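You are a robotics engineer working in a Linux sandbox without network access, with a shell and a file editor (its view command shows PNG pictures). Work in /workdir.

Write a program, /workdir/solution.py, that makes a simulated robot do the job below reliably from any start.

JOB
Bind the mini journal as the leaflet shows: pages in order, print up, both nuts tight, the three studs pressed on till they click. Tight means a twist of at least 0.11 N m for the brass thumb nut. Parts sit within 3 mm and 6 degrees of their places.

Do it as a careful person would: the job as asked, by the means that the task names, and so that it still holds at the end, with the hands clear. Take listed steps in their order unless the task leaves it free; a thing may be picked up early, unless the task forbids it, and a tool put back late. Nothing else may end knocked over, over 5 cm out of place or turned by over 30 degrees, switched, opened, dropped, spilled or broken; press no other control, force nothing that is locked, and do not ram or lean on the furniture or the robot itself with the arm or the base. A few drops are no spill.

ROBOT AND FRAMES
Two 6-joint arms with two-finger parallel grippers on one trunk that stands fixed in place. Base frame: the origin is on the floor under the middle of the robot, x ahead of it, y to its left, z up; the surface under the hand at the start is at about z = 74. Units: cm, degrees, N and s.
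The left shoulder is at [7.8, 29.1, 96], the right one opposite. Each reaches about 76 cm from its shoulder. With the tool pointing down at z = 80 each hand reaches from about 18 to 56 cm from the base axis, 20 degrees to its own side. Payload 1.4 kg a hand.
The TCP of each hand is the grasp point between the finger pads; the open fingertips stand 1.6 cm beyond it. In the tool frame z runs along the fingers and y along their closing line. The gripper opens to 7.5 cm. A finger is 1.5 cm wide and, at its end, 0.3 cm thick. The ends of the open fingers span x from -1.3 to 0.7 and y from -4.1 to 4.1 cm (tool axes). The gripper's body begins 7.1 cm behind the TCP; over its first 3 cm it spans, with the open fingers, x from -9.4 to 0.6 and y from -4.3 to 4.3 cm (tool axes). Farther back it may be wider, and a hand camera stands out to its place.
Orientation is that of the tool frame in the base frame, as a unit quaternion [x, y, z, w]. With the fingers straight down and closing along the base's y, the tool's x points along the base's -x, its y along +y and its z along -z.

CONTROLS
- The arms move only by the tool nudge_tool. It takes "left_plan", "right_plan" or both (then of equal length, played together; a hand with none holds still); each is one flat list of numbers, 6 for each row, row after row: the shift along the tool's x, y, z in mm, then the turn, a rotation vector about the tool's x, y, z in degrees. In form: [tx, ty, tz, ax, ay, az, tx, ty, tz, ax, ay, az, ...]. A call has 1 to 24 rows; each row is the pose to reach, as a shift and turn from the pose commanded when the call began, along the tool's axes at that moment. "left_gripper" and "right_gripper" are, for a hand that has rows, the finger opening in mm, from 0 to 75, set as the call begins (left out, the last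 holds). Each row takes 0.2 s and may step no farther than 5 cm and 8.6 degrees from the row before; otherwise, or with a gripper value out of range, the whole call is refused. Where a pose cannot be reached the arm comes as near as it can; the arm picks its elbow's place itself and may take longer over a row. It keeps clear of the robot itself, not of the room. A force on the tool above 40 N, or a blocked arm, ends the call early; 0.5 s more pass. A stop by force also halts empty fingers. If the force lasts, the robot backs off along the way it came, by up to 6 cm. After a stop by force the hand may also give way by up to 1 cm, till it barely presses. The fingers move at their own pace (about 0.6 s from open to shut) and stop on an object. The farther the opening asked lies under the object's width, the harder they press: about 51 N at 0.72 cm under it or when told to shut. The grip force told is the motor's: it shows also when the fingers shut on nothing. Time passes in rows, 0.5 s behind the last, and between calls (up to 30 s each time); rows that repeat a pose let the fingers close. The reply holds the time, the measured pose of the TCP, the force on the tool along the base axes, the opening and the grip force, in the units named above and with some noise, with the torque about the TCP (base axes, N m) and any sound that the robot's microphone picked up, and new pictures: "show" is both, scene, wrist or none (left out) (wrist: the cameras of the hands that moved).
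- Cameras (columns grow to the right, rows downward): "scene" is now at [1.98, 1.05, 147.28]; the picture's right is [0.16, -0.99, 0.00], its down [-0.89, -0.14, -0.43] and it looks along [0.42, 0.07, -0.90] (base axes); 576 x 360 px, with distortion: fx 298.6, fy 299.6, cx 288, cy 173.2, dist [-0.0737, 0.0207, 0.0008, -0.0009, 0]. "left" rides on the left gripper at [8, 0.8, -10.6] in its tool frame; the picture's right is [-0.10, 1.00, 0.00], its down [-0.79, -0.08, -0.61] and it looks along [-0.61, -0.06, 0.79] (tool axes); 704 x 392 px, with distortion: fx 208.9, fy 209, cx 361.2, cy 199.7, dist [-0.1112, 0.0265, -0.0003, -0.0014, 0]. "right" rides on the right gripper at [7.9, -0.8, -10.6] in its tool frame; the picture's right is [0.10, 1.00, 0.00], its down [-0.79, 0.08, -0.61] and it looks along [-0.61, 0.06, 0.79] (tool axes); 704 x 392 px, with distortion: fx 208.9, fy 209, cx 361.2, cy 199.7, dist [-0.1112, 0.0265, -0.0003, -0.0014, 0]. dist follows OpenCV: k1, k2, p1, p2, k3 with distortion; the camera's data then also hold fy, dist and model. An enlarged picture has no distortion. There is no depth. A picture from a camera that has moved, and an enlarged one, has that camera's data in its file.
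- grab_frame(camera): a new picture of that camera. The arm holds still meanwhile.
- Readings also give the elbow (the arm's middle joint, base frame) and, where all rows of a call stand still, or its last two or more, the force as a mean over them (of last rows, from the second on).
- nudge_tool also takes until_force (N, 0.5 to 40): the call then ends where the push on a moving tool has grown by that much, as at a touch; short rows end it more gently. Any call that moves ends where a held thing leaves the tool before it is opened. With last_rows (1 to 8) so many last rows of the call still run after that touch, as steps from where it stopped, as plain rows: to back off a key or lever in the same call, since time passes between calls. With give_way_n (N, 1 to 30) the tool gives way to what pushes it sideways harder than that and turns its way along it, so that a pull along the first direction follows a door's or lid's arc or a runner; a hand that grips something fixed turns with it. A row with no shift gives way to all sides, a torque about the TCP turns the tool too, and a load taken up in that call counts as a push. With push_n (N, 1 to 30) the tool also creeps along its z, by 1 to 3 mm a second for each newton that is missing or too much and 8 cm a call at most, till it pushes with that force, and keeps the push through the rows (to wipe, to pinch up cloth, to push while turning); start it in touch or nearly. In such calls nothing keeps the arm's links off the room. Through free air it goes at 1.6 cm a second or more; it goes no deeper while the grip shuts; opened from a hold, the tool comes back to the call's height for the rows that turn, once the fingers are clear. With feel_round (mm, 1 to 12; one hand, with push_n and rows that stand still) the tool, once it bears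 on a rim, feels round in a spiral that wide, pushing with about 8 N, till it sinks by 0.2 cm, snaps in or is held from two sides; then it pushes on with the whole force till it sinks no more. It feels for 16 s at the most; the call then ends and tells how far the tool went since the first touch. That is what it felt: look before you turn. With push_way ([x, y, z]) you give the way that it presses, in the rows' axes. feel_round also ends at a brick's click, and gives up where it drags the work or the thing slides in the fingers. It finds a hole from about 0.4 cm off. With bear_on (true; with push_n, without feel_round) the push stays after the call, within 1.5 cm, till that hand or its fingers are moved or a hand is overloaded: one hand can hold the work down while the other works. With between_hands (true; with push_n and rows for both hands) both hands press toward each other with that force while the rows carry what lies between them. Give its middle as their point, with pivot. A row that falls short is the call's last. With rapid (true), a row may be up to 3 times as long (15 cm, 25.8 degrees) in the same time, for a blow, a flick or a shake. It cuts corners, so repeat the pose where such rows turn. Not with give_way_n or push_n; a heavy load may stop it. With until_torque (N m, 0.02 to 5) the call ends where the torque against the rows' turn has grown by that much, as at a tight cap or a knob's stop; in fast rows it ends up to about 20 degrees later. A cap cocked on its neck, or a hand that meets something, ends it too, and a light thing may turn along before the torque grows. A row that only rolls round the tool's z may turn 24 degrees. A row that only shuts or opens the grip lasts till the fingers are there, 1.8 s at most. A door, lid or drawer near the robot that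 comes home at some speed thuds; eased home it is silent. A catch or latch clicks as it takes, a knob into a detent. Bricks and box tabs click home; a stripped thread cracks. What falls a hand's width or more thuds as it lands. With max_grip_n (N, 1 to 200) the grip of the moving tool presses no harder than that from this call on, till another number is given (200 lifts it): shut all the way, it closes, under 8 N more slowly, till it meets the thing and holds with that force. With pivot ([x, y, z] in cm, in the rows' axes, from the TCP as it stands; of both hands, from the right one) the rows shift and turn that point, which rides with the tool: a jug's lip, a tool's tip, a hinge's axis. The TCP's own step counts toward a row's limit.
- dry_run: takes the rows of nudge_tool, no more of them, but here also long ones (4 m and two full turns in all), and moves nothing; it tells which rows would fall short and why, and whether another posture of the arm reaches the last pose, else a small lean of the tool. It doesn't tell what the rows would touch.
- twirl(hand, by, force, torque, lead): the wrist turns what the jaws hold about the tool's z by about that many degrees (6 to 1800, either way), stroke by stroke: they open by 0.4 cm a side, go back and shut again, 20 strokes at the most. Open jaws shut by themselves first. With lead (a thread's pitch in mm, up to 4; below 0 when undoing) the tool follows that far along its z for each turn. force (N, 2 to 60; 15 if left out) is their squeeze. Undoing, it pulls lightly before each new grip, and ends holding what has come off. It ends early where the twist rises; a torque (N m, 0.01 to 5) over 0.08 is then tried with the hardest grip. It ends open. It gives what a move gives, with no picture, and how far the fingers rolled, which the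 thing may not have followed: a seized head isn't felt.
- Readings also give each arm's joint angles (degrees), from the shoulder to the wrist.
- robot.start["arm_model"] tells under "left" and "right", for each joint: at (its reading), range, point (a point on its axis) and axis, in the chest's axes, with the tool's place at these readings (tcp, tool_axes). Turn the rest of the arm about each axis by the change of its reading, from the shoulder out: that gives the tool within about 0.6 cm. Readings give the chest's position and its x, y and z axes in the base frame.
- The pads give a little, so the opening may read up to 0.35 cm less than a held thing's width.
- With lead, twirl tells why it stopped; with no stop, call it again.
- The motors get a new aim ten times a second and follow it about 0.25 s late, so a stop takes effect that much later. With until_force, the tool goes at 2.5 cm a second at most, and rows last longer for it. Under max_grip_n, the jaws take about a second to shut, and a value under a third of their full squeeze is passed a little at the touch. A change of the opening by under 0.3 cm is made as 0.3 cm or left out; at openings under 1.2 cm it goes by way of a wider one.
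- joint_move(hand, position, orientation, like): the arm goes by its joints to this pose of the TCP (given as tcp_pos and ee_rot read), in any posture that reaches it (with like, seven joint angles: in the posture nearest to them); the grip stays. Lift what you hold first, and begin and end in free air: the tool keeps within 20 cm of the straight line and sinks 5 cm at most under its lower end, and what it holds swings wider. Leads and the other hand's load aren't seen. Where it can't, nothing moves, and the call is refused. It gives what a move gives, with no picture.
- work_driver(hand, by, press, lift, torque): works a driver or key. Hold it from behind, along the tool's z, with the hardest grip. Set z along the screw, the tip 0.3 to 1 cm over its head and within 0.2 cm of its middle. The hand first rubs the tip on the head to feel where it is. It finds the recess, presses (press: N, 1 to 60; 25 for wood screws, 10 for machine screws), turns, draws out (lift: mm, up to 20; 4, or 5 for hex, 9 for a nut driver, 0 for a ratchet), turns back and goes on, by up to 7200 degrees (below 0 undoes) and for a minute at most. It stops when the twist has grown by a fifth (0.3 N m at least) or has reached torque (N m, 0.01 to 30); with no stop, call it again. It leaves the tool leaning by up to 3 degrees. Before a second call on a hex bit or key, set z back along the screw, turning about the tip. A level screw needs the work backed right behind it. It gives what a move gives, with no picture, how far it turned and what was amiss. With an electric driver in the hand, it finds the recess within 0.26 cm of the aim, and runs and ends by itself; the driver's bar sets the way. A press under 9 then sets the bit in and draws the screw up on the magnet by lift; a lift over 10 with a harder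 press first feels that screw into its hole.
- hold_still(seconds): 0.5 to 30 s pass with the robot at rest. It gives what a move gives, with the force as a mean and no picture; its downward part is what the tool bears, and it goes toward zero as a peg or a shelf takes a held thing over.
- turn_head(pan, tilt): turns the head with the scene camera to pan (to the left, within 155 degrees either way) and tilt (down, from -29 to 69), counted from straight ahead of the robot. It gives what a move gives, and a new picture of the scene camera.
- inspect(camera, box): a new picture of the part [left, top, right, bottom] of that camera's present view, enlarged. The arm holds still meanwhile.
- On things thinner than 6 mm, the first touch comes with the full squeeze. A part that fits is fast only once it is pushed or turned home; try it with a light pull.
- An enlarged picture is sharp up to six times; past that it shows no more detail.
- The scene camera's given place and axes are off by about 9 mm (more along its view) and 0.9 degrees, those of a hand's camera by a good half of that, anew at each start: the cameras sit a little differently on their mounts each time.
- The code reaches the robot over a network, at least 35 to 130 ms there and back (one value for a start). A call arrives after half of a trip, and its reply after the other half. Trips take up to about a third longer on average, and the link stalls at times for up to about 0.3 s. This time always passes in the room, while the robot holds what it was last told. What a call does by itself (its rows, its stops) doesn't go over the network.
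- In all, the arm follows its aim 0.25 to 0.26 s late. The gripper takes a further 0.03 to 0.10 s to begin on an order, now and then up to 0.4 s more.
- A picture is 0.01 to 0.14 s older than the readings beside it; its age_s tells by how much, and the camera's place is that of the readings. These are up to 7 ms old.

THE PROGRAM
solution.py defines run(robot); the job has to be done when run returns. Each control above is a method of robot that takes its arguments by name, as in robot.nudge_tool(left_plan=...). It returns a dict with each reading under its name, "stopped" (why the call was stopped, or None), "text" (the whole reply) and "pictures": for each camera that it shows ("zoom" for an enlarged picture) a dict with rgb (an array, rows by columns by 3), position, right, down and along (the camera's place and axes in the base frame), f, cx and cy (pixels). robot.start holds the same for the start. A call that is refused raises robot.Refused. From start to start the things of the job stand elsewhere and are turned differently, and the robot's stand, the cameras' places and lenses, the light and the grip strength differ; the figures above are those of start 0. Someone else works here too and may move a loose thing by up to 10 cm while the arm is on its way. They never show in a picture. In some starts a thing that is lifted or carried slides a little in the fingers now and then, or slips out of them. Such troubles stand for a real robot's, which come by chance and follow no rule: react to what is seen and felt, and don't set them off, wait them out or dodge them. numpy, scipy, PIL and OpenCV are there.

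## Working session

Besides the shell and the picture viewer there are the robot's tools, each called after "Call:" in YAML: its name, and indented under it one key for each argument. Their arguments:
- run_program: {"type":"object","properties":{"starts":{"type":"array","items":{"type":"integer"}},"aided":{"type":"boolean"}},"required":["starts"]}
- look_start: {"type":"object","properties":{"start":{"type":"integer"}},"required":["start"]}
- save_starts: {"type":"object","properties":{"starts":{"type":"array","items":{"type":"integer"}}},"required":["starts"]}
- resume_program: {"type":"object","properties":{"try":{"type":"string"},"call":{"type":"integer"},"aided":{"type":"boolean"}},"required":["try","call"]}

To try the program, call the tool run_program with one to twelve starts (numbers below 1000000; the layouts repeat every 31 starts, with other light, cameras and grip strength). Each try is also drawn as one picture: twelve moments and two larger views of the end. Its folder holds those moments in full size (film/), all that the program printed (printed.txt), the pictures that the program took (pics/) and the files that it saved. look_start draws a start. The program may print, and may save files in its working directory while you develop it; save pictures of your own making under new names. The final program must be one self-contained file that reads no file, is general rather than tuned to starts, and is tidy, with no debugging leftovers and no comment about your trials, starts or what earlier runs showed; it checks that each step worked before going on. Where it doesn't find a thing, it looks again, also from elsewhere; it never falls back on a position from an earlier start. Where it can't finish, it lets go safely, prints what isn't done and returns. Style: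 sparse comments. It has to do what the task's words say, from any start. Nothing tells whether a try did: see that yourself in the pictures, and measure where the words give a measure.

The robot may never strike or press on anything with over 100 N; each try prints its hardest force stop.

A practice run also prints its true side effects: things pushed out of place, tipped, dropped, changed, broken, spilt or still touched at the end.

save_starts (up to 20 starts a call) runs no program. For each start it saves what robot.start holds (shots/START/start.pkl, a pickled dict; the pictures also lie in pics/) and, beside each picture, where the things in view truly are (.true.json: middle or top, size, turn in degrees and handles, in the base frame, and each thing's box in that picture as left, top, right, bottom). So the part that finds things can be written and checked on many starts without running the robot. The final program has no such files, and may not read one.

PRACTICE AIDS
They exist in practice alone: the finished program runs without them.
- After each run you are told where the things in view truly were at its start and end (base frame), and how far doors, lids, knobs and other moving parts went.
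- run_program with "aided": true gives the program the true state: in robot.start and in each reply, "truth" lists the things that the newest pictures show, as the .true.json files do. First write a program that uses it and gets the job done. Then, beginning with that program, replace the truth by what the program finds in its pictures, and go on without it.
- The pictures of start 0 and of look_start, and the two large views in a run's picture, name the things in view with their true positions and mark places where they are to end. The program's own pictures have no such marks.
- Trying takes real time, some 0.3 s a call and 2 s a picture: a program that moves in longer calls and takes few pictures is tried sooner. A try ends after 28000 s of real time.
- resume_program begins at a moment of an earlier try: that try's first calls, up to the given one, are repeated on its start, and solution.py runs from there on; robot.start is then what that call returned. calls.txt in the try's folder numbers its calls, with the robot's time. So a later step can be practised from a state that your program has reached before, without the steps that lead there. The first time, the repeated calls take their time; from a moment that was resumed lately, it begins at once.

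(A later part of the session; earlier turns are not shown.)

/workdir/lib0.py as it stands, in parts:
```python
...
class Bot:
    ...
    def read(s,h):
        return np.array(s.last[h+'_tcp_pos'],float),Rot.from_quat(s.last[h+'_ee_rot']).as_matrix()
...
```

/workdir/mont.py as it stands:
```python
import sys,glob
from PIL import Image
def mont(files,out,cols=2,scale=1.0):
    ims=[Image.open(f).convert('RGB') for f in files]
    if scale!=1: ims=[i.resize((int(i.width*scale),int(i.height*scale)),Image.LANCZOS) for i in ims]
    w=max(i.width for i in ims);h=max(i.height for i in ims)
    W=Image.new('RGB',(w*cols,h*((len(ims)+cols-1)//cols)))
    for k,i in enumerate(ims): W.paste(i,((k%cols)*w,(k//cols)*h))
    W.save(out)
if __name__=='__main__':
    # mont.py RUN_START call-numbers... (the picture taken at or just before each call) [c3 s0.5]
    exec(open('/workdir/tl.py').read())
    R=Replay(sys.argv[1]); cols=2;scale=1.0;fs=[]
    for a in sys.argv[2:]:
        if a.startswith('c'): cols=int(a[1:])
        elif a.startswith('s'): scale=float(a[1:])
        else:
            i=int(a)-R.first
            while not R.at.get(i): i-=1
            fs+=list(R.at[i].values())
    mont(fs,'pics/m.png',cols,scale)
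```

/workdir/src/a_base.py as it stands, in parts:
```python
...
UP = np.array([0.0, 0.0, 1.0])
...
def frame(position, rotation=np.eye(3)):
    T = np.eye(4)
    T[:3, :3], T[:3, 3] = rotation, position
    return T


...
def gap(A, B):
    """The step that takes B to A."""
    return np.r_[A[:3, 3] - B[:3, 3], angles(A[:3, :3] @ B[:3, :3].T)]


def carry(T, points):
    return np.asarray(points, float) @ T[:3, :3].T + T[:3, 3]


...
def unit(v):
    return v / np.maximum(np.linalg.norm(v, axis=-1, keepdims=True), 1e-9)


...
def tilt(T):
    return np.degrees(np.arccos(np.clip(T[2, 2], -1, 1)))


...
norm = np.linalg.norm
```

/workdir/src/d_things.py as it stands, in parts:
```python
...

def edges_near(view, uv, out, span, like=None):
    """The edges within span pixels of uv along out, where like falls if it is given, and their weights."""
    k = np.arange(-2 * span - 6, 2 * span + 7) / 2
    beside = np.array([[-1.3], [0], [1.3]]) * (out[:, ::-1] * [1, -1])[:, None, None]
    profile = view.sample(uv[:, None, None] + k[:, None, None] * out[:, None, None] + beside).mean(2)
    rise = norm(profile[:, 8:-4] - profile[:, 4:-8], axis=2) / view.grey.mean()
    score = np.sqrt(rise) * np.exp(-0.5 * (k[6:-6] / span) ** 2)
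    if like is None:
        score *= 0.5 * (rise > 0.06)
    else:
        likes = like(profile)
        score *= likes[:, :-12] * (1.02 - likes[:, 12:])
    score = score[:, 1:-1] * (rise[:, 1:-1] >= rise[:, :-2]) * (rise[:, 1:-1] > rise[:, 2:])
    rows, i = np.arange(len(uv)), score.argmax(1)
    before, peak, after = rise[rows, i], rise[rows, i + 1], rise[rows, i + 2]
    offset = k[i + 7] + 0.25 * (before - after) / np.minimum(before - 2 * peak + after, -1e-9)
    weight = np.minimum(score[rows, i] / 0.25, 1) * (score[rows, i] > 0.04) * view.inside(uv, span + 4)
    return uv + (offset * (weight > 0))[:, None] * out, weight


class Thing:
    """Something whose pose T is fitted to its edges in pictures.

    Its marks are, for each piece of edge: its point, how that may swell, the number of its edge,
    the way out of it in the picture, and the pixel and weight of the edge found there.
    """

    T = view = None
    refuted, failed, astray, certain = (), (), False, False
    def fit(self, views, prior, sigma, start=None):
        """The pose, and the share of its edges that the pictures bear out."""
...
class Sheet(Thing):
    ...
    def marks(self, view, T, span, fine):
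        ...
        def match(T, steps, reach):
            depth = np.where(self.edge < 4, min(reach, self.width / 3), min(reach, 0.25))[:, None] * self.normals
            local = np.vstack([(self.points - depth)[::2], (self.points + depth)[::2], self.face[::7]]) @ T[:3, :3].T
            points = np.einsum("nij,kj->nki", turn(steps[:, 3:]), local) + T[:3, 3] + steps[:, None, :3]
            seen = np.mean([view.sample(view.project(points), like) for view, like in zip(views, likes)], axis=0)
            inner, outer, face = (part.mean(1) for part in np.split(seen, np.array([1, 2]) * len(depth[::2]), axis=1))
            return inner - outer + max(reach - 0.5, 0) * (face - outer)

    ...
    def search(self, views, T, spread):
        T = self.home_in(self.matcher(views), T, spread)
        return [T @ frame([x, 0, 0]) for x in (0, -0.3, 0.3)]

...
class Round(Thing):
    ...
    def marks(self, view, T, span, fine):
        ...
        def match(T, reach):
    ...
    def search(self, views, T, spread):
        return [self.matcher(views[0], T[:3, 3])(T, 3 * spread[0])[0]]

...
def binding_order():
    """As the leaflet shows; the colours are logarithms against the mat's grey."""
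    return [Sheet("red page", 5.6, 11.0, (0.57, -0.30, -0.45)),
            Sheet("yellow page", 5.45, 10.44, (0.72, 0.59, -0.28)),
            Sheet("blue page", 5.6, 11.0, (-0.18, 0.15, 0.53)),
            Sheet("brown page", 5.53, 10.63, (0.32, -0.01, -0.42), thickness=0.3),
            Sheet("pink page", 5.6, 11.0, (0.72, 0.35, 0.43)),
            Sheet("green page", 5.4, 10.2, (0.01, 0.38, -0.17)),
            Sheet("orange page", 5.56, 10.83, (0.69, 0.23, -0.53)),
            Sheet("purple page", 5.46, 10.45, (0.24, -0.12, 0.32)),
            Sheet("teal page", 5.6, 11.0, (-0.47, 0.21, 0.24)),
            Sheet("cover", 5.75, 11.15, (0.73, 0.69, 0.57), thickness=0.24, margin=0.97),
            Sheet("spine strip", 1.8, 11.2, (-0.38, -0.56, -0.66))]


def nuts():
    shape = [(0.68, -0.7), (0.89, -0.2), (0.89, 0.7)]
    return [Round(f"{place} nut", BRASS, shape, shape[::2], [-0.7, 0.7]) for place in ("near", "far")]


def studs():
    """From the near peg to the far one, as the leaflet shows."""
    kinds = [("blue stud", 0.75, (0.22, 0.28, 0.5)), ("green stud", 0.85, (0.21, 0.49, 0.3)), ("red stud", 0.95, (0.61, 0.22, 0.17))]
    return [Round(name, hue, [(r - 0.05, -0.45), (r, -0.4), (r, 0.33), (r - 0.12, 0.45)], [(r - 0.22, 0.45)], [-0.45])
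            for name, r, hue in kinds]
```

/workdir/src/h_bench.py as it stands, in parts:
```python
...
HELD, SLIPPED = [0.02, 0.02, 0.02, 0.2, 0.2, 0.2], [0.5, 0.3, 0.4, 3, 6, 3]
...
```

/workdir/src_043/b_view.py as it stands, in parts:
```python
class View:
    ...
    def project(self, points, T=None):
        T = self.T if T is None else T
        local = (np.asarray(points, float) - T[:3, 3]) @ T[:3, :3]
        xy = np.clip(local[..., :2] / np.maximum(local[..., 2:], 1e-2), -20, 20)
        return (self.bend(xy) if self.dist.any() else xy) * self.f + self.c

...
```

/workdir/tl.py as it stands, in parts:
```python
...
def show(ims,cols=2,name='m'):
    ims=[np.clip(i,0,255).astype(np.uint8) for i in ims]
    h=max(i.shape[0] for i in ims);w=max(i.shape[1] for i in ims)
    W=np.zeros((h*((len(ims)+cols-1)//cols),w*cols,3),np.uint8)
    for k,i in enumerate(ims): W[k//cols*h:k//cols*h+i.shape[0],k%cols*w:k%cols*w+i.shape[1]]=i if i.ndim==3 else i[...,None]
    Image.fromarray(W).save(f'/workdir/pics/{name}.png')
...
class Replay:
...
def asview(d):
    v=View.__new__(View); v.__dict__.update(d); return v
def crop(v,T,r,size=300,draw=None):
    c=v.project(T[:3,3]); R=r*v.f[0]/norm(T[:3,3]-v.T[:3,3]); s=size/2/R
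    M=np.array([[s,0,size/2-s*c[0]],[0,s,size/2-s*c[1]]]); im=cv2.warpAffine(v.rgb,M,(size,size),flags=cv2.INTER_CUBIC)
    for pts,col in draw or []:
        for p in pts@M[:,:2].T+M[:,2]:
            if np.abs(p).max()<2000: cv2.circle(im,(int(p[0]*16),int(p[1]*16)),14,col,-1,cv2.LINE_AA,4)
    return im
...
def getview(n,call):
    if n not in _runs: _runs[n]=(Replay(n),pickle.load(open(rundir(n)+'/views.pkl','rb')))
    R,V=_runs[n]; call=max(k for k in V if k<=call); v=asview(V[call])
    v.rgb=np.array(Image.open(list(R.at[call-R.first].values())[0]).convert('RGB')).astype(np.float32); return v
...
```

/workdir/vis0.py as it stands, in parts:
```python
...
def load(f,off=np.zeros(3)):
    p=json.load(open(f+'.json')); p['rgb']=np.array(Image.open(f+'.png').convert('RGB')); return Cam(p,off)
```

```bash
cd /workdir && for s in 0 8 25 4 10; do echo $s; awk '/DONE near nut/{f=1} f' runs/044_start$s/dbg.txt | grep  "stud\|dip\|press.*snap\|press 8\|pin" | grep -v spot | cut -c1-130 | awk '/== .* stud/{g=1} g' | grep -v "^.*== " | tail -16; done
```

```text
0
[702 1233]    pin [-3.67 -0.87 80.14] [-0.04  0.07] 0.97
[752 1274]    dip [-0.08  0.03 -0.27] 4.01 [-1.4, 1.2, 0.3]
[753 1276]    press 8 [-0.9, 0.3, 4.9] [-3.61 -0.86 81.87] None None
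[757 1281]    press 24 [-0.4, -0.9, 19.8] [-3.64 -0.81 81.59] snap None
[762 1285] DONE blue stud
[779 1307]    pin [-0.09 -0.93 80.14] [-0.06  0.01] 1.0
[829 1348]    dip [ 0.01 -0.03 -0.37] 2.84 [-0.1, -0.3, 0.3]
[830 1350]    press 8 [-1.0, 0.4, 5.6] [ 0.03 -0.9  81.87] None None
[833 1354]    press 20 [-0.5, -1.3, 16.4] [-0.01 -0.85 81.6 ] snap None
[838 1358] DONE green stud
[902 1464]    pin [ 3.5  -0.93 80.14] [-0.08  0.01] 0.83
[919 1475]    dip [ 0.   -0.02 -0.37] 0.17 [-0.2, -0.3, -0.5]
[920 1477]    press 8 [1.7, -0.4, 8.3] [ 3.53 -0.84 81.84] None None
[923 1481]    press 20 [0.7, -1.2, 17.5] [ 3.5  -0.88 81.57] snap None
[928 1485] DONE red stud
8
[920 1621]    pin [-3.67 -0.89 80.14] [-0.05  0.08] 0.97
[934 1632]    dip [-0.06  0.04 -0.28] 0.84 [-1.9, 1.4, -0.3]
[935 1634]    press 8 [0.5, 0.7, 5.6] [-3.79 -0.87 81.99] None None
[938 1638]    press 20 [1.1, -0.3, 20.0] [-3.81 -0.85 81.73] snap None
[943 1643] DONE blue stud
[1004 1743]    pin [-0.11 -0.93 80.14] [-0.09  0.03] 0.78
[1054 1788]    dip [ 0.1  -0.   -0.34] 5.02 [0.0, -0.9, 1.1]
[1055 1790]    press 8 [0.5, 0.3, 7.0] [-0.66 -0.74 81.9 ] None None
[1057 1794]    press 16 [0.1, 0.1, 12.9] [-0.81 -0.6  81.61] snap None
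[1062 1798] DONE green stud
[1079 1830]    pin [ 3.49 -0.92 80.14] [-0.1   0.05] 0.82
[1100 1849]    dip [ 0.04 -0.05 -0.18] 1.25 [0.0, 0.7, 0.9]
[1101 1851]    press 8 [1.6, -1.9, 8.4] [ 2.88 -0.61 82.02] None None
[1102 1852]    press 12 [0.3, -0.1, 8.9] [ 2.87 -0.65 81.61] snap None
[1107 1856] DONE red stud
25
[626 1188]    pin [-3.7  -0.88 80.14] [-0.08  0.14] 0.93
[643 1199]    dip [ 0.   -0.   -0.27] 0.55 [-1.6, -1.4, -0.2]
[644 1201]    press 8 [0.3, 0.9, 6.4] [-4.32 -1.32 81.89] None None
[646 1204]    press 16 [0.9, 1.5, 14.2] [-4.54 -1.45 81.53] snap None
[651 1208] DONE blue stud
[671 1247]    pin [-0.13 -0.97 80.14] [-0.11  0.05] 0.8
[690 1262]    dip [ 0.01 -0.02 -0.29] 0.89 [1.3, -0.7, 0.8]
[691 1263]    press 8 [1.4, -1.7, 8.5] [-0.45 -0.87 81.96] None None
[694 1267]    press 20 [0.1, -1.0, 17.0] [-0.61 -0.77 81.65] snap None
[699 1271] DONE green stud
[719 1308]    pin [ 3.49 -1.06 80.14] [-0.08 -0.04] 0.92
[753 1332]    dip [-0.04  0.04 -0.25] 1.76 [-2.5, 1.5, -0.4]
[754 1334]    press 8 [1.0, -0.7, 6.1] [ 2.72 -0.66 81.99] None None
[757 1338]    press 20 [1.1, -0.2, 18.7] [ 2.42 -0.49 81.54] snap None
[762 1342] DONE red stud
4
[558 1000] TROUBLE the blue stud isn't where it was expected
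[597 1072]    pin [-3.68 -0.97 80.14] [-0.07  0.05] 0.95
[607 1079]    dip [ 0.   -0.09 -0.21] 0.59 [0.1, 0.3, 0.3]
[608 1080]    press 8 [2.3, 0.9, 8.3] [-3.72 -1.28 82.03] None None
[611 1084]    press 20 [-0.9, 1.2, 16.5] [-3.76 -1.27 81.79] snap None
[616 1088] DONE blue stud
[633 1114]    pin [-0.08 -1.03 80.14] [-0.08 -0.03] 0.9
[674 1145]    dip [-0.07 -0.07 -0.29] 2.07 [-1.6, -0.4, -0.6]
[675 1147]    press 8 [0.2, -0.2, 6.0] [-0.04 -1.03 81.85] None None
[678 1151]    press 20 [-1.2, 0.7, 15.3] [-0.06 -1.08 81.58] snap None
[683 1155] DONE green stud
[729 1227]    pin [ 3.53 -1.08 80.14] [-0.07 -0.1 ] 0.92
[742 1235]    dip [-0.01 -0.   -0.29] 0.61 [-2.7, -2.5, 0.4]
[743 1236]    press 8 [-0.9, -0.3, 6.8] [ 3.47 -0.98 81.89] None None
[746 1241]    press 20 [0.3, 0.3, 16.8] [ 3.38 -0.93 81.62] snap None
[751 1244] DONE red stud
10
[690 1228]    pin [-3.59 -0.93 80.14] [0.03 0.04] 0.92
[704 1239]    dip [-0.03  0.02 -0.26] 0.65 [-1.6, 0.6, 0.0]
[705 1241]    press 8 [0.8, -0.2, 5.7] [-3.93 -0.8  81.99] None None
[707 1243]    press 16 [-0.1, -0.7, 13.0] [-4.   -0.86 81.82] snap None
[712 1248] DONE blue stud
[758 1320]    pin [-0.03 -0.9  80.14] [-0.01  0.07] 0.93
[774 1331]    dip [ 0.05 -0.04 -0.29] 0.37 [1.8, -0.5, 0.1]
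[775 1333]    press 8 [-1.4, 0.1, 4.9] [-0.15 -0.85 81.93] None None
[778 1338]    press 20 [-0.1, -0.2, 17.5] [-0.2  -0.85 81.69] snap None
[783 1342] DONE green stud
[804 1381] TROUBLE the fingers missed the red stud
[928 1589]    pin [ 3.58 -0.88 80.14] [0.  0.1] 0.87
[939 1596]    dip [-0.05  0.03 -0.25] 0.7 [0.5, -0.9, -0.2]
[940 1598]    press 8 [-0.2, 0.8, 7.3] [ 3.55 -0.86 82.  ] None None
[943 1602]    press 20 [-0.7, 1.9, 17.3] [ 3.49 -0.84 81.7 ] snap None
[948 1606] DONE red stud
```

```bash
cd /workdir && awk '/^\[70[0-9] /{f=1} /^\[753 /{f=0} f' runs/044_start0/dbg.txt | cut -c1-150; awk '/^\[100[0-9] /{f=1} /^\[1030 /{f=0} f' runs/044_start8/dbg.txt | cut -c1-150; cat tl.py | head -70; python3 mont.py 44_4 508 513 520 526 539 607 c3 s0.6
```

```text
[701 1233]    watch [-3.52 -1.01 82.66] slip [ 0.   -0.    0.   -0.01 -0.    0.01] 0.38 132
[702 1233]    pin [-3.67 -0.87 80.14] [-0.04  0.07] 0.97
[704 1233]    watch [-3.52 -1.01 82.66] slip [-0.   -0.   -0.   -0.01 -0.01  0.01] 0.37 132
[704 1233]    line [ 7.81 -5.75 -0.02 -4.61 -0.08 -0.07  0.01] 92.5
[707 1236]    watch [-3.57 -1.08 80.71] slip [ 0.08 -0.1  -0.19  1.78  3.57  0.18] 0.33 120
[707 1236]    line [-1.11  3.4   0.04  1.19 -0.73 -1.54 -0.01] 94.6
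[713 1241]    watch [-3.46 -0.94 81.26] slip [ 0.    0.   -0.    0.03  0.03 -0.  ] 0.32 120
[713 1241]    line [ 0.16 -1.41  0.04 -0.45 -0.55 -1.25  0.23] 95.4
[719 1246]    watch [-3.47 -0.97 81.22] slip [-0.   -0.   -0.   -0.    0.01 -0.  ] 0.32 119
[719 1246]    line [ 0.2  -0.73  0.04 -0.34 -0.59 -1.33  0.15] 95.3
[725 1251]    watch [-3.51 -1.01 81.14] slip [ 0.   -0.    0.    0.    0.01 -0.  ] 0.35 123
[725 1251]    line [ 0.4   0.29  0.04 -0.08 -0.51 -1.3   0.08] 95.5
[731 1256]    watch [-3.49 -1.01 81.24] slip [ 0.    0.   -0.    0.01 -0.01  0.  ] 0.28 122
[731 1256]    line [ 0.66 -0.09  0.04 -0.4  -0.5  -1.27  0.08] 95.4
[737 1261]    watch [-3.45 -0.97 81.26] slip [ 0.01  0.    0.    0.02  0.01 -0.  ] 0.32 121
[737 1261]    line [ 0.12 -0.91  0.04 -0.46 -0.52 -1.28  0.14] 95.4
[743 1266]    watch [-3.43 -1.13 81.26] slip [-0.    0.   -0.    0.02 -0.   -0.  ] 0.35 126
[743 1266]    line [-0.36  1.92  0.04 -0.44 -0.43 -1.2   0.  ] 95.4
[749 1272]    watch [-3.46 -1.05 81.27] slip [ 0.   -0.    0.    0.   -0.01  0.  ] 0.33 123
[752 1274]    watch [-3.72 -0.85 80.5 ] slip [-0.01 -0.01 -0.   -0.   -0.   -0.  ] 0.23 120
[752 1274]    dip [-0.08  0.03 -0.27] 4.01 [-1.4, 1.2, 0.3]
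[1000 1739]    watch [-12.93   3.67  75.37] slip [ 0.01 -0.01  0.    1.18  2.07 -0.  ] 0.52 68
[1003 1743]    watch [-0.03 -1.04 82.86] slip [0.   0.   0.   0.01 0.02 0.  ] 0.58 100
[1004 1743]    pin [-0.11 -0.93 80.14] [-0.09  0.03] 0.78
[1006 1743]    watch [-0.03 -1.04 82.86] slip [-0.   -0.    0.    0.01  0.01  0.  ] 0.57 100
[1006 1743]    line [ 7.51 -2.58  0.08 -5.22 -0.12 -0.06  0.  ] 65.9
[1009 1746]    watch [-0.17 -1.06 81.16] slip [-0.   -0.   -0.    0.01  0.06 -0.  ] 0.43 93
[1009 1746]    line [ 2.83  1.34  0.01 -0.11 -0.01 -0.08  0.  ] 68.8
[1013 1749]    watch [ 0.07 -0.94 81.19] slip [ 0.07 -0.02 -0.04  0.24 -5.02 -0.53] 0.47 92
[1013 1749]    line [-2.52 -1.05 -0.1  -0.1  -0.47  2.11  0.29] 68.4
[1019 1755]    watch [-0.04 -0.92 81.11] slip [ 0.    0.    0.   -0.02 -0.   -0.  ] 0.43 91
[1019 1755]    line [-0.94 -1.32 -0.1   0.14 -0.47  2.01  0.26] 68.6
[1025 1760]    watch [-0.21 -0.94 80.88] slip [ 0.    0.    0.   -0.01  0.    0.  ] 0.4 92
[1025 1760]    line [ 0.76 -0.34 -0.1   0.82 -0.38  1.89  0.18] 69.1
[1031 1766]    watch [-0.11 -1.03 81.03] slip [-0.   -0.    0.   -0.01  0.    0.  ] 0.43 92
[1031 1766]    line [-0.12  0.95 -0.1   0.37 -0.31  1.91  0.14] 68.6
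[1037 1772]    watch [-0.15 -0.94 80.98] slip [ 0.    0.   -0.   -0.01  0.01  0.  ] 0.42 93
[1037 1772]    line [ 0.34 -0.56 -0.1   0.53 -0.41  1.94  0.2 ] 68.9
[1043 1777]    watch [-0.23 -0.95 81.1 ] slip [-0.   -0.   -0.   -0.01  0.    0.  ] 0.45 92
[1043 1777]    line [ 2.13 -0.57 -0.1   0.15 -0.35  1.97  0.18] 69.4
[1049 1783]    watch [-0.11 -0.94 81.07] slip [ 0.    0.    0.   -0.02 -0.01 -0.  ] 0.47 94
[1054 1788]    watch [-0.05 -0.94 80.43] slip [-0.   -0.   -0.   -0.01 -0.   -0.  ] 0.37 90
[1054 1788]    dip [ 0.1  -0.   -0.34] 5.02 [0.0, -0.9, 1.1]
[1055 1790]    press 8 [0.5, 0.3, 7.0] [-0.66 -0.74 81.9 ] None None
[1056 1792]    press 12 [-0.7, 1.6, 10.5] [-0.71 -0.71 81.81] None None
[1057 1794]    press 16 [0.1, 0.1, 12.9] [-0.81 -0.6  81.61] snap None
[1062 1798]    sits [ 0.    0.03 -0.05 -1.61 -2.59 -0.  ] 0.63 122
[1062 1798] DONE green stud
[1062 1798] CHECKPOINT 1062
[1065 1802]    lies [ 0.31 -8.07 75.35] tilt 0.01 25.81 [1.95, 0.96, 0.88] 0.9 True 114 [([52.8, 0.4, 75.3], 122.0, 0)]
[1065 1802] == red stud -0.34 left lean 25 yaw 330 cost 1.66 then None 0 None 1.9 1.6
[1069 1822]    still [-0.    0.01  0.  ] 0.78 78
[1072 1824]    between [-0.05  0.03  0.  ] 0.63 53
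[1072 1824]    settled [ 0.01  0.09 -0.07 -0.19 -0.01  0.09] 59.6
[1075 1827]    watch [ 0.36 -8.17 75.35] slip [ 0.13 -0.09  0.01  2.19 -0.14  0.15] 0.7 55
[1078 1830]    watch [ 3.69 -0.89 82.84] slip [0.   0.   0.01 0.14 0.08 0.01] 0.67 83
[1079 1830]    pin [ 3.49 -0.92 80.14] [-0.1   0.05] 0.82
[1081 1830]    watch [ 3.7  -0.89 82.83] slip [-0.   -0.    0.    0.14  0.07  0.01] 0.68 84
[1081 1830]    line [ 4.81 -4.24  0.11 -5.14 -0.24 -0.08 -0.01] 58.1
[1084 1833]    watch [ 3.42 -0.87 81.13] slip [-0.    0.   -0.    0.13  0.08  0.  ] 0.7 77
[1084 1833]    line [ 2.7  -1.63  0.02 -0.02 -0.19 -0.11  0.  ] 62.1
[1089 1838]    watch [ 3.62 -0.88 81.15] slip [-0.    0.   -0.    0.12  0.07  0.01] 0.68 76
[1089 1838]    line [-0.49 -1.54  0.03 -0.11 -0.35 -0.05  0.06] 61.1
[1095 1843]    watch [ 3.59 -0.98 81.19] slip [0.   0.   0.   0.11 0.07 0.  ] 0.7 78
[1095 1843]    line [ 0.24  0.1   0.05 -0.21 -0.25 -0.29 -0.04] 60.4
[1100 1849]    watch [ 3.54 -0.97 80.59] slip [-0.   -0.   -0.    0.09  0.08  0.  ] 0.65 75
[1100 1849]    dip [ 0.04 -0.05 -0.18] 1.25 [0.0, 0.7, 0.9]
[1101 1851]    press 8 [1.6, -1.9, 8.4] [ 2.88 -0.61 82.02] None None
[1102 1852]    press 12 [0.3, -0.1, 8.9] [ 2.87 -0.65 81.61] snap None
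[1107 1856]    sits [ 0.01  0.03 -0.04 -1.55 -2.51  0.  ] 0.88 100
[1107 1856] DONE red stud
import glob,json,pickle,time,sys
from PIL import Image
for f in sorted(glob.glob('/workdir/src/[a-y]_*.py')): exec(compile(open(f).read(),f,'exec'))
np.set_printoptions(linewidth=200,suppress=True,precision=2)
def loadpic(f):
    p=json.load(open(f+'.json')); p['rgb']=np.array(Image.open(f+'.png').convert('RGB')); return p
def rundir(n):
    if n=='last': return sorted(glob.glob('/workdir/runs/*'))[-1]
    a=str(n).split('_')
    return glob.glob(f'/workdir/runs/{int(a[0]):03d}_'+('start'+a[1] if len(a)>1 else '*'))[0]
def show(ims,cols=2,name='m'):
    ims=[np.clip(i,0,255).astype(np.uint8) for i in ims]
    h=max(i.shape[0] for i in ims);w=max(i.shape[1] for i in ims)
    W=np.zeros((h*((len(ims)+cols-1)//cols),w*cols,3),np.uint8)
    for k,i in enumerate(ims): W[k//cols*h:k//cols*h+i.shape[0],k%cols*w:k%cols*w+i.shape[1]]=i if i.ndim==3 else i[...,None]
    Image.fromarray(W).save(f'/workdir/pics/{name}.png')
class Done(BaseException): pass
class Replay:
    class Refused(Exception): pass
    def __init__(self,n,stop=None):
        d=rundir(n); self.d=d; self.log=pickle.load(open(d+'/log.pkl','rb')); self.i=0; self.stop=stop
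        self.files=sorted(glob.glob(d+'/pics/*.png'),key=lambda f:(int(f.split('/')[-1].split('_')[0]),f))
        self.at={}; k=0
        for i,(name,_,r) in enumerate(self.log):
            n=len(r.get('pictures',{})); self.at[i]={f.split('_')[-1][:-4]:f for f in self.files[k:k+n]}; k+=n
        self.start=self.reply(0)
        import re; m=re.search(r'^RESUME = \((\d+)',open(d+'/solution.py').read(),re.M); self.first=int(m.group(1)) if m else 0
    def reply(self,i):
        r=dict(self.log[i][2])
        if 'pictures' in r: r['pictures']={c:dict(p,rgb=np.array(Image.open(self.at[i][c]).convert('RGB'))) for c,p in r['pictures'].items()}
        return r
    def say(self,*a): print(f'[{self.i}]',*[round(float(x),2) if isinstance(x,(float,np.floating)) else x for x in a])
    def truth(self,name):
        for _,_,r in self.log[self.i::-1]:
            t=r.get('truth'); t=t['things'] if isinstance(t,dict) else t or []
            t=[x for x in t if name in x['name']]
            if t: return [(x['centre'],x['yaw'],x['tilt']) for x in t]
    def __getattr__(self,name):
        def call(**k):
            self.i+=1
            if self.i>=len(self.log) or (self.stop and self.i>self.stop): raise Done('end')
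            if self.log[self.i][0]!=name: raise Done(f'diverged at {self.i}: {name} vs {self.log[self.i][0]}')
            return self.reply(self.i)
        return call
def draw_sheet(v,s,T,im=None):
    im=np.ascontiguousarray(v.rgb.copy()) if im is None else im
    m,w,g=s.debug
    for p,a,b in zip(m,w,g):
        if a>0 and v.inside(p): cv2.circle(im,(int(p[0]*16),int(p[1]*16)),20,(0,255,0) if b else (255,0,255),-1,cv2.LINE_AA,4)
    return im
SLOT={'red':(-7.5,23),'yellow':(7.5,-14),'blue':(7.5,32),'brown':(-7.5,-23),'pink':(7.5,14),'green':(-7.5,32),'orange':(-7.5,-14),'purple':(7.5,23),'teal':(-7.5,14),'cover':(7.5,-23),'spine':(7.5,-31.5)}
exec(compile(open('/workdir/dbg.py').read(),'dbg.py','exec'))
def ck(n,call,robot=None): return thaw(open(rundir(n)+f'/ck_{call}.bin','rb').read(),robot)
def asview(d):
    v=View.__new__(View); v.__dict__.update(d); return v
def crop(v,T,r,size=300,draw=None):
    c=v.project(T[:3,3]); R=r*v.f[0]/norm(T[:3,3]-v.T[:3,3]); s=size/2/R
    M=np.array([[s,0,size/2-s*c[0]],[0,s,size/2-s*c[1]]]); im=cv2.warpAffine(v.rgb,M,(size,size),flags=cv2.INTER_CUBIC)
    for pts,col in draw or []:
        for p in pts@M[:,:2].T+M[:,2]:
            if np.abs(p).max()<2000: cv2.circle(im,(int(p[0]*16),int(p[1]*16)),14,col,-1,cv2.LINE_AA,4)
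    return im
def draw_round(v,r,T,size=300,zoom=1.7):
    f=r.marks(v,T,0.08)
    return crop(v,T,zoom*max(r.radius,r.height/2),size,[(v.project(carry(T,a[0])),(0,255,255)) for a in f]+[(a[2][a[3]>0],(255,0,255)) for a in f])
def rerun(n,stop=None,hook=None,quiet=True):
    """Replays a run's own experiment with the present sources; returns (robot, locals of interest)."""
    global say,mark
    R=Replay(n,stop and stop-Replay(n).first); src=open(R.d+'/solution.py').read()
    i=src.index('\ndef main(robot)') if '\ndef main(robot)' in src else src.index('\ndef again(robot'); j=src.index('import base64')
```

View /workdir/pics/m.png

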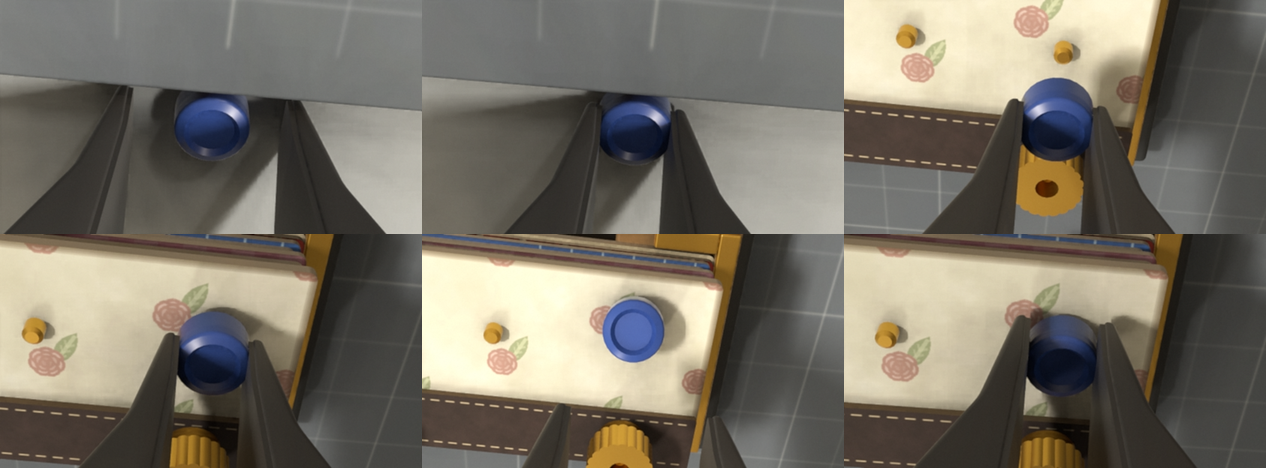

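```bash
cd /workdir && sed -n 70,110p tl.py; cat > t52.py <<'E'
exec(open('tl.py').read())
import re
def origin(R):
    t=R.start['truth']; t=t['things'] if isinstance(t,dict) else t
    red=[x for x in t if x['name']=='red page'][0]
    return np.r_[np.round((np.array(red['centre'][:2])-[-7.5,23]-[2.5,3.5])/5)*5+[2.5,3.5],0]
out=[]
for run in sys.argv[1:]:
    R=Replay(run); o=origin(R); V=pickle.load(open(R.d+'/views.pkl','rb')); name=None
    for line in open(R.d+'/dbg.txt'):
        m=re.match(r'\[(\d+) \d+\] (== (\w+ (?:stud|nut))|\s+(watch|between|sits|lies|still) )',line)
        if 'DONE' in line: name=None
        if not m: continue
        if m.group(3): name=m.group(3); continue
        if not name: continue
        n=int(m.group(1)); v=getview(run,n); R.i=n
        key=name.replace(' stud',' cover') if 'stud' in name else 'nut'
        t=R.log[n][2].get('truth'); t=t['things'] if isinstance(t,dict) else t or []
        t=[x for x in t if key in x['name']]
        if not t: continue
        x=min(t,key=lambda x:norm(v.project(np.array(x['centre'])-o)-v.size/2))
        out.append(dict(run=run,call=n,name=name,kind=m.group(4),view=v.__dict__,p=np.array(x['centre'])-o,tilt=x['tilt'],line=line))
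for d in out: d['view']['rgb']=d['view']['rgb'].astype(np.uint8)
pickle.dump(out,open('v44.pkl','wb')); print(len(out))
E
python3 t52.py 44_0 44_4 44_8 44_10 44_25; cat runs/04[034]_*/dbg.txt | grep "watch" | python3 -c "
import sys,re,numpy as np
for l in sys.stdin:
    m=re.search(r'watch \[(.*?)\] slip \[(.*?)\] (\S+)',l); s=np.array(m.group(2).split(),float)
    if float(m.group(3))>0.6 and np.linalg.norm(s[:3])>0.22: print(l.strip()[:130])
" | head -40
```

```text
    i=src.index('\ndef main(robot)') if '\ndef main(robot)' in src else src.index('\ndef again(robot'); j=src.index('import base64')
    exec(compile(src[i:j],'exp','exec'),globals())
    say=(lambda *a:None) if quiet else R.say; mark=lambda o:None
    old=Bench.__init__
    def init(self,r): old(self,r); R.bench=self
    Bench.__init__=init
    try:
        if R.first:
            import re,base64
            st=thaw(base64.b64decode(re.search(r"^RESUME = \(\d+, '(.*)'\)",src,re.M).group(1)),R); R.bench=st; again(R,st)
        else: main(R)
    except Done as e: print('replay:',e)
    except Trouble as e: print('replay trouble:',e)
    Bench.__init__=old; say=R.say
    return R
def draw_marks(v,thing,T,span=4):
    im=np.ascontiguousarray(v.rgb.copy()); p,_,e,out,found,w=thing.marks(v,T,span,True)
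    for a in v.project(carry(T,p)):
        if v.inside(a): cv2.circle(im,(int(a[0]*16),int(a[1]*16)),12,(0,255,255),-1,cv2.LINE_AA,4)
    for a in found[w>0]:
        if v.inside(a): cv2.circle(im,(int(a[0]*16),int(a[1]*16)),12,(255,0,255),-1,cv2.LINE_AA,4)
    return im
_runs={}
def getview(n,call):
    if n not in _runs: _runs[n]=(Replay(n),pickle.load(open(rundir(n)+'/views.pkl','rb')))
    R,V=_runs[n]; call=max(k for k in V if k<=call); v=asview(V[call])
    v.rgb=np.array(Image.open(list(R.at[call-R.first].values())[0]).convert('RGB')).astype(np.float32); return v
def scatter(x,y,bad,title,size=380):
    im=np.full((size,size,3),255,np.uint8); lo=np.array([x.min(),y.min()]); sc=(size-30)/np.array([np.ptp(x),np.ptp(y)])
    for ax,v in enumerate((x,y)):
        st=5 if np.ptp(v)<50 else 20
        for t in np.arange(np.ceil(v.min()/st)*st,v.max(),st):
            k=int((t-lo[ax])*sc[ax])+20
            if ax==0: cv2.line(im,(k,0),(k,size),(220,220,220)); cv2.putText(im,f'{t:.0f}',(k-8,size-4),0,.35,(0,0,0))
            else: cv2.line(im,(0,size-k),(size,size-k),(220,220,220)); cv2.putText(im,f'{t:.0f}',(0,size-k),0,.35,(0,0,0))
    for a,b,c in zip(x,y,bad): cv2.circle(im,(int((a-lo[0])*sc[0])+20,size-20-int((b-lo[1])*sc[1])),1+int(c),(255,0,0) if c else (0,160,0),-1)
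    cv2.putText(im,title,(size//2,12),0,.45,(0,0,255)); return im
391
[134 197]    watch [ 0.18 -0.   82.29] slip [ 0.19  0.   -0.57 -0.28  4.05 -0.16] 0.98 60
[248 344]    watch [ 0.15  0.11 81.36] slip [ 0.07  0.   -0.39 -0.04  2.99  0.33] 0.86 66
[318 422]    watch [ 0.03  0.15 82.74] slip [ 0.02 -0.   -0.33  0.58  0.06  0.4 ] 0.81 66
[347 462]    watch [ 0.03  0.2  82.57] slip [ 0.16  0.04 -0.16 -0.17 -0.86 -0.18] 0.88 82
[397 529]    watch [-0.48  2.06 80.56] slip [-0.26  0.03 -0.03 -0.    0.08  0.24] 0.77 75
[124 195]    watch [ -7.41 -22.93  76.31] slip [-0.05 -0.02  0.27  0.24 -0.13 -0.04] 0.91 29
[307 465]    watch [-0.18  1.86 80.88] slip [-0.03  0.03  0.26  0.13  2.44  0.4 ] 0.81 118
[309 467]    watch [-0.06  1.88 81.95] slip [ 0.03 -0.02 -0.26 -0.2  -2.12 -0.3 ] 0.9 123
[268 407]    watch [-0.05 -0.03 82.65] slip [ 0.05 -0.03 -0.37  0.8   1.13  0.08] 0.86 67
[357 522]    watch [ 0.05  1.79 82.98] slip [ 0.07  0.04 -0.23  0.82  0.15  0.51] 0.84 83
[2249 3551]    watch [ 16.65 -14.38  74.58] slip [-0.26 -0.05 -0.05 -0.66  2.32  1.38] 0.67 13
[509 677]    watch [ 0.24  0.01 81.34] slip [-0.01  0.01 -0.35  1.66  0.93  0.65] 0.89 78
[822 1412]    watch [17.42 -3.88 74.44] slip [ 0.17  0.2   0.05 -0.26 -0.13 -0.01] 0.74 16
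[37 80]    watch [-7.48 23.06 76.2 ] slip [ 0.1  -0.    0.31  0.1   0.26 -0.12] 0.89 12
[160 261]    watch [ 0.16  0.07 82.63] slip [ 0.09 -0.   -0.35  0.75  0.96 -0.15] 0.97 64
[53 107]    watch [  7.55 -13.92  76.19] slip [ 0.02 -0.    0.35 -0.18 -0.08 -0.11] 0.98 20
[372 609]    watch [-0.27  1.98 80.95] slip [-0.13  0.03  0.29 -0.07  1.89 -0.22] 0.8 79
[433 690]    watch [-0.29  2.01 81.05] slip [-0.16  0.07  0.32  0.8   1.85  0.37] 0.82 76
[459 720]    watch [-0.48  2.06 80.81] slip [-0.27  0.07  0.21 -0.2   0.59  0.34] 0.75 77
[469 732]    watch [ 0.25  1.87 81.38] slip [ 0.18 -0.03 -0.19  0.15 -0.13  0.  ] 0.9 74
[493 768]    watch [-0.22  1.89 81.97] slip [-0.21  0.03  0.21  1.01  0.54  0.4 ] 0.91 77
```

```bash
cd /workdir && cat > t53.py <<'E'
exec(open('tl.py').read())
D=pickle.load(open('v44.pkl','rb'))
parts={p.name:p for p in studs()+nuts()}
def V(d):
    v=asview(dict(d['view'])); v.rgb=v.rgb.astype(np.float32); return v
if __name__=='__main__':
  ims=[]; seen=set()
  for d in D:
    key=(d['run'],d['name'])
    if d['kind']=='watch' and d['tilt']<5 and d['p'][2]>80.9 and d['p'][2]<81.6 and 'stud' in d['name'] and key not in seen:
        seen.add(key); v=V(d); r=parts[d['name']]; T=frame(d['p'])
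        p,_,e,out,found,w=r.marks(v,T,6,True)
        ims.append(crop(v,T,1.35*r.radius,300,[(v.project(carry(T,p)),(0,255,255)),(found[w>0],(255,0,255))]))
  show(ims[:15],5)
E
python3 t53.py
```

```text
(no output)
```

View /workdir/pics/m.png

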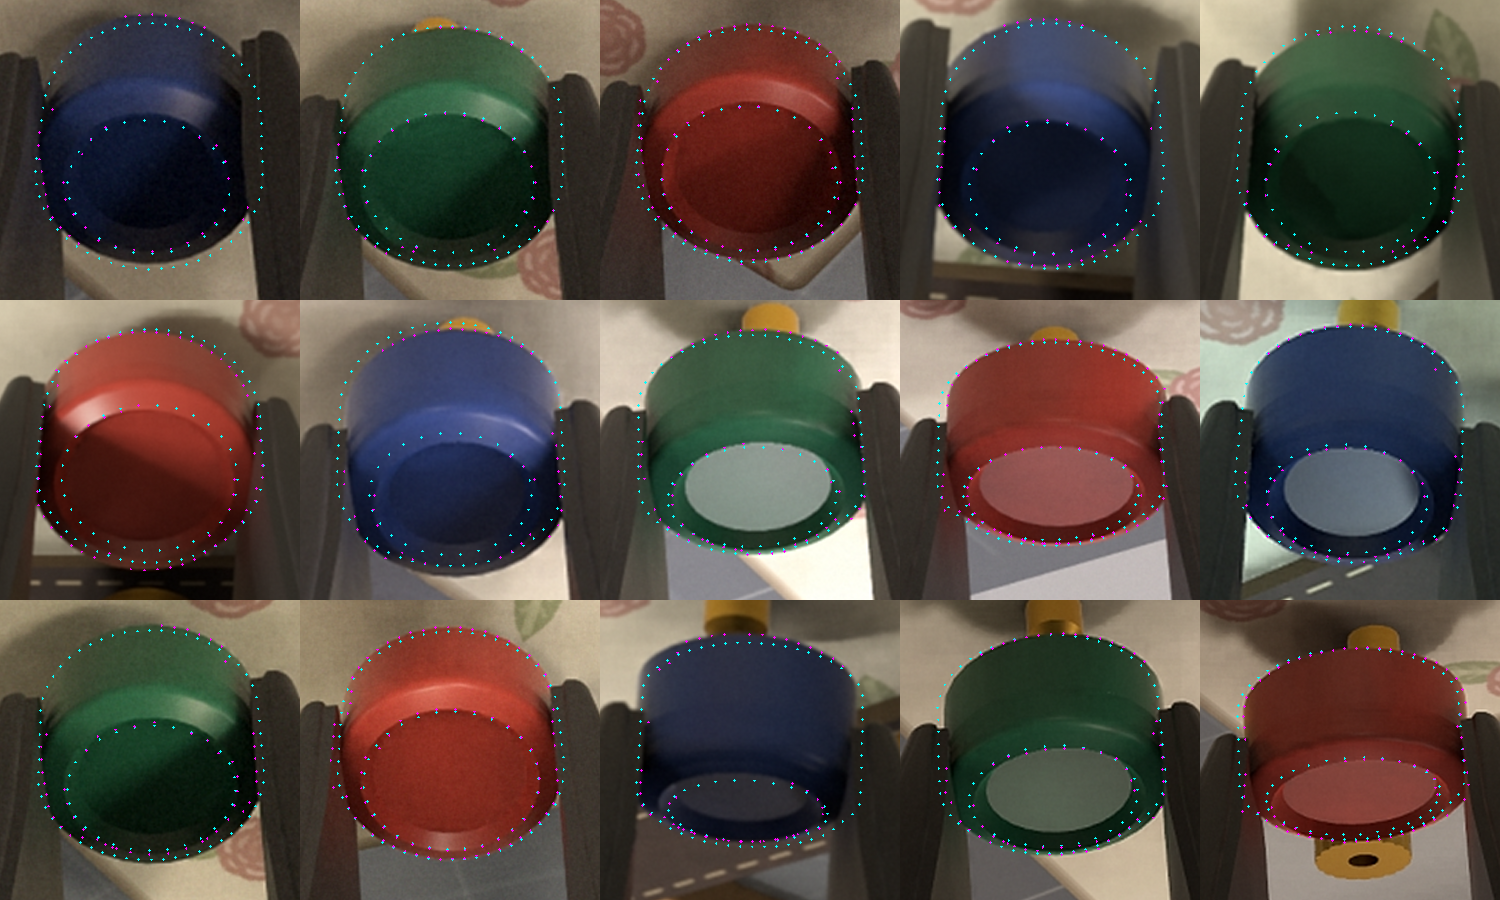

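```bash
cd /workdir && cat > t54.py <<'E'
import sys; __name__='x'
exec(open('t53.py').read())
def ev(label):
    rng=np.random.default_rng(0); res={}
    for d in D:
        if d['tilt']>3 or d['kind'] not in ('watch','between','sits'): continue
        v=V(d); r=parts[d['name']]; T=frame(d['p'])
        if d['kind']=='sits': T[2,3]=80.41 if 'stud' in d['name'] else T[2,3]
        way=unit((T[:3,3]-v.T[:3,3])*[1,1,0]); ray=unit(T[:3,3]-v.T[:3,3])
        F,s=r.fit([v],frame(T[:3,3]+0.08*rng.standard_normal(3)*[1,1,0]),[0.15,0.15,0.01,0.3,0.3,0.3])
        G,g=r.fit([v],F,[0.5,0.5,0.5,3,3,3])
        bad=frame(T[:3,3]+0.25*rng.choice([-1,1])*UP); _,b=r.fit([v],bad,HELD)
        res.setdefault((d['name'].split()[0].replace('near','nut').replace('far','nut'),d['kind']),[]).append([gap(F,T)[:3]@way,s,gap(G,T)[:3]@ray,tilt(G),b])
    print(label)
    for k in sorted(res):
        a=np.array(res[k]); print('  ',k,len(a),'along %.3f +-%.3f'%(a[:,0].mean(),a[:,0].std()),'sure %.2f min %.2f'%(a[:,1].mean(),a[:,1].min()),'depth %.2f +-%.2f'%(a[:,2].mean(),a[:,2].std()),'tilt %.1f'%a[:,3].mean(),'wrong sure %.2f max %.2f'%(a[:,4].mean(),a[:,4].max()))
ev('now')
src=open('src/d_things.py').read()
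for floor in (0.12,0.3):
    exec(src[src.index('def edges_near'):src.index('class Thing')].replace("score *= likes[:, :-12] * (1.02 - likes[:, 12:])",f"score *= np.maximum(likes[:, :-12] * (1.02 - likes[:, 12:]), {floor} * (rise > 0.1) * (1.02 - likes[:, 12:]))"))
    ev(floor)
E
time python3 t54.py
```

```text
now
   ('blue', 'between') 9 along -0.013 +-0.053 sure 0.48 min 0.36 depth 0.10 +-0.09 tilt 2.7 wrong sure 0.23 max 0.47
   ('blue', 'sits') 5 along -0.034 +-0.023 sure 0.57 min 0.50 depth 0.01 +-0.10 tilt 1.5 wrong sure 0.35 max 0.63
   ('blue', 'watch') 42 along -0.039 +-0.082 sure 0.37 min 0.13 depth 0.26 +-0.28 tilt 2.3 wrong sure 0.22 max 0.52
   ('green', 'between') 6 along -0.016 +-0.032 sure 0.50 min 0.23 depth 0.06 +-0.12 tilt 2.5 wrong sure 0.22 max 0.33
   ('green', 'sits') 5 along -0.027 +-0.027 sure 0.53 min 0.48 depth -0.01 +-0.09 tilt 1.3 wrong sure 0.52 max 0.62
   ('green', 'watch') 47 along -0.036 +-0.044 sure 0.36 min 0.17 depth 0.20 +-0.21 tilt 2.1 wrong sure 0.19 max 0.47
   ('nut', 'between') 8 along -0.017 +-0.033 sure 0.77 min 0.70 depth -0.08 +-0.03 tilt 0.3 wrong sure 0.67 max 0.85
   ('nut', 'sits') 48 along -0.001 +-0.045 sure 0.80 min 0.48 depth -0.08 +-0.03 tilt 0.3 wrong sure 0.54 max 0.90
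   ('nut', 'watch') 46 along -0.013 +-0.035 sure 0.55 min 0.42 depth -0.04 +-0.03 tilt 1.7 wrong sure 0.36 max 0.63
   ('red', 'between') 6 along 0.045 +-0.049 sure 0.70 min 0.38 depth -0.05 +-0.12 tilt 1.2 wrong sure 0.40 max 0.88
   ('red', 'sits') 5 along -0.007 +-0.030 sure 0.81 min 0.68 depth -0.01 +-0.03 tilt 1.2 wrong sure 0.67 max 0.88
   ('red', 'watch') 39 along -0.023 +-0.053 sure 0.65 min 0.40 depth -0.08 +-0.18 tilt 1.5 wrong sure 0.34 max 0.70
0.12
   ('blue', 'between') 9 along -0.009 +-0.057 sure 0.65 min 0.51 depth 0.10 +-0.09 tilt 2.6 wrong sure 0.30 max 0.62
   ('blue', 'sits') 5 along -0.036 +-0.023 sure 0.86 min 0.77 depth -0.00 +-0.08 tilt 1.3 wrong sure 0.47 max 0.87
   ('blue', 'watch') 42 along -0.047 +-0.051 sure 0.55 min 0.18 depth 0.24 +-0.27 tilt 2.4 wrong sure 0.33 max 0.67
   ('green', 'between') 6 along -0.015 +-0.032 sure 0.57 min 0.30 depth 0.07 +-0.13 tilt 2.4 wrong sure 0.34 max 0.58
   ('green', 'sits') 5 along -0.029 +-0.027 sure 0.80 min 0.65 depth -0.02 +-0.08 tilt 1.2 wrong sure 0.65 max 0.87
   ('green', 'watch') 47 along -0.027 +-0.042 sure 0.56 min 0.28 depth 0.19 +-0.21 tilt 2.1 wrong sure 0.27 max 0.68
   ('nut', 'between') 8 along -0.017 +-0.033 sure 0.77 min 0.70 depth -0.08 +-0.03 tilt 0.3 wrong sure 0.67 max 0.85
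   ('nut', 'sits') 48 along -0.001 +-0.045 sure 0.81 min 0.68 depth -0.08 +-0.03 tilt 0.3 wrong sure 0.55 max 0.90
   ('nut', 'watch') 46 along -0.013 +-0.035 sure 0.56 min 0.42 depth -0.04 +-0.03 tilt 1.7 wrong sure 0.37 max 0.68
   ('red', 'between') 6 along 0.045 +-0.049 sure 0.72 min 0.43 depth -0.04 +-0.12 tilt 1.2 wrong sure 0.51 max 0.92
   ('red', 'sits') 5 along -0.007 +-0.030 sure 0.81 min 0.68 depth -0.01 +-0.03 tilt 1.2 wrong sure 0.68 max 0.88
   ('red', 'watch') 39 along -0.023 +-0.053 sure 0.65 min 0.42 depth -0.08 +-0.18 tilt 1.5 wrong sure 0.35 max 0.72
0.3
   ('blue', 'between') 9 along -0.008 +-0.061 sure 0.70 min 0.53 depth 0.06 +-0.07 tilt 2.3 wrong sure 0.38 max 0.83
   ('blue', 'sits') 5 along -0.040 +-0.023 sure 0.86 min 0.80 depth -0.07 +-0.04 tilt 0.6 wrong sure 0.54 max 0.88
   ('blue', 'watch') 42 along -0.033 +-0.050 sure 0.62 min 0.17 depth 0.07 +-0.26 tilt 1.8 wrong sure 0.39 max 0.72
   ('green', 'between') 6 along -0.011 +-0.027 sure 0.62 min 0.35 depth 0.05 +-0.15 tilt 2.2 wrong sure 0.42 max 0.67
   ('green', 'sits') 5 along -0.035 +-0.027 sure 0.84 min 0.78 depth -0.06 +-0.05 tilt 1.0 wrong sure 0.75 max 0.88
   ('green', 'watch') 47 along -0.021 +-0.044 sure 0.61 min 0.40 depth 0.01 +-0.16 tilt 1.5 wrong sure 0.33 max 0.72
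   ('nut', 'between') 8 along -0.017 +-0.033 sure 0.77 min 0.70 depth -0.08 +-0.03 tilt 0.3 wrong sure 0.67 max 0.85
   ('nut', 'sits') 48 along -0.001 +-0.045 sure 0.81 min 0.68 depth -0.08 +-0.03 tilt 0.3 wrong sure 0.56 max 0.90
   ('nut', 'watch') 46 along -0.013 +-0.035 sure 0.56 min 0.42 depth -0.04 +-0.03 tilt 1.7 wrong sure 0.37 max 0.68
   ('red', 'between') 6 along 0.041 +-0.050 sure 0.81 min 0.53 depth -0.04 +-0.12 tilt 1.1 wrong sure 0.55 max 0.93
   ('red', 'sits') 5 along -0.007 +-0.030 sure 0.82 min 0.68 depth -0.01 +-0.03 tilt 1.2 wrong sure 0.69 max 0.92
   ('red', 'watch') 39 along -0.024 +-0.053 sure 0.66 min 0.43 depth -0.08 +-0.18 tilt 1.5 wrong sure 0.37 max 0.73
real	0m45.781s
user	0m44.517s
sys	0m0.184s
```

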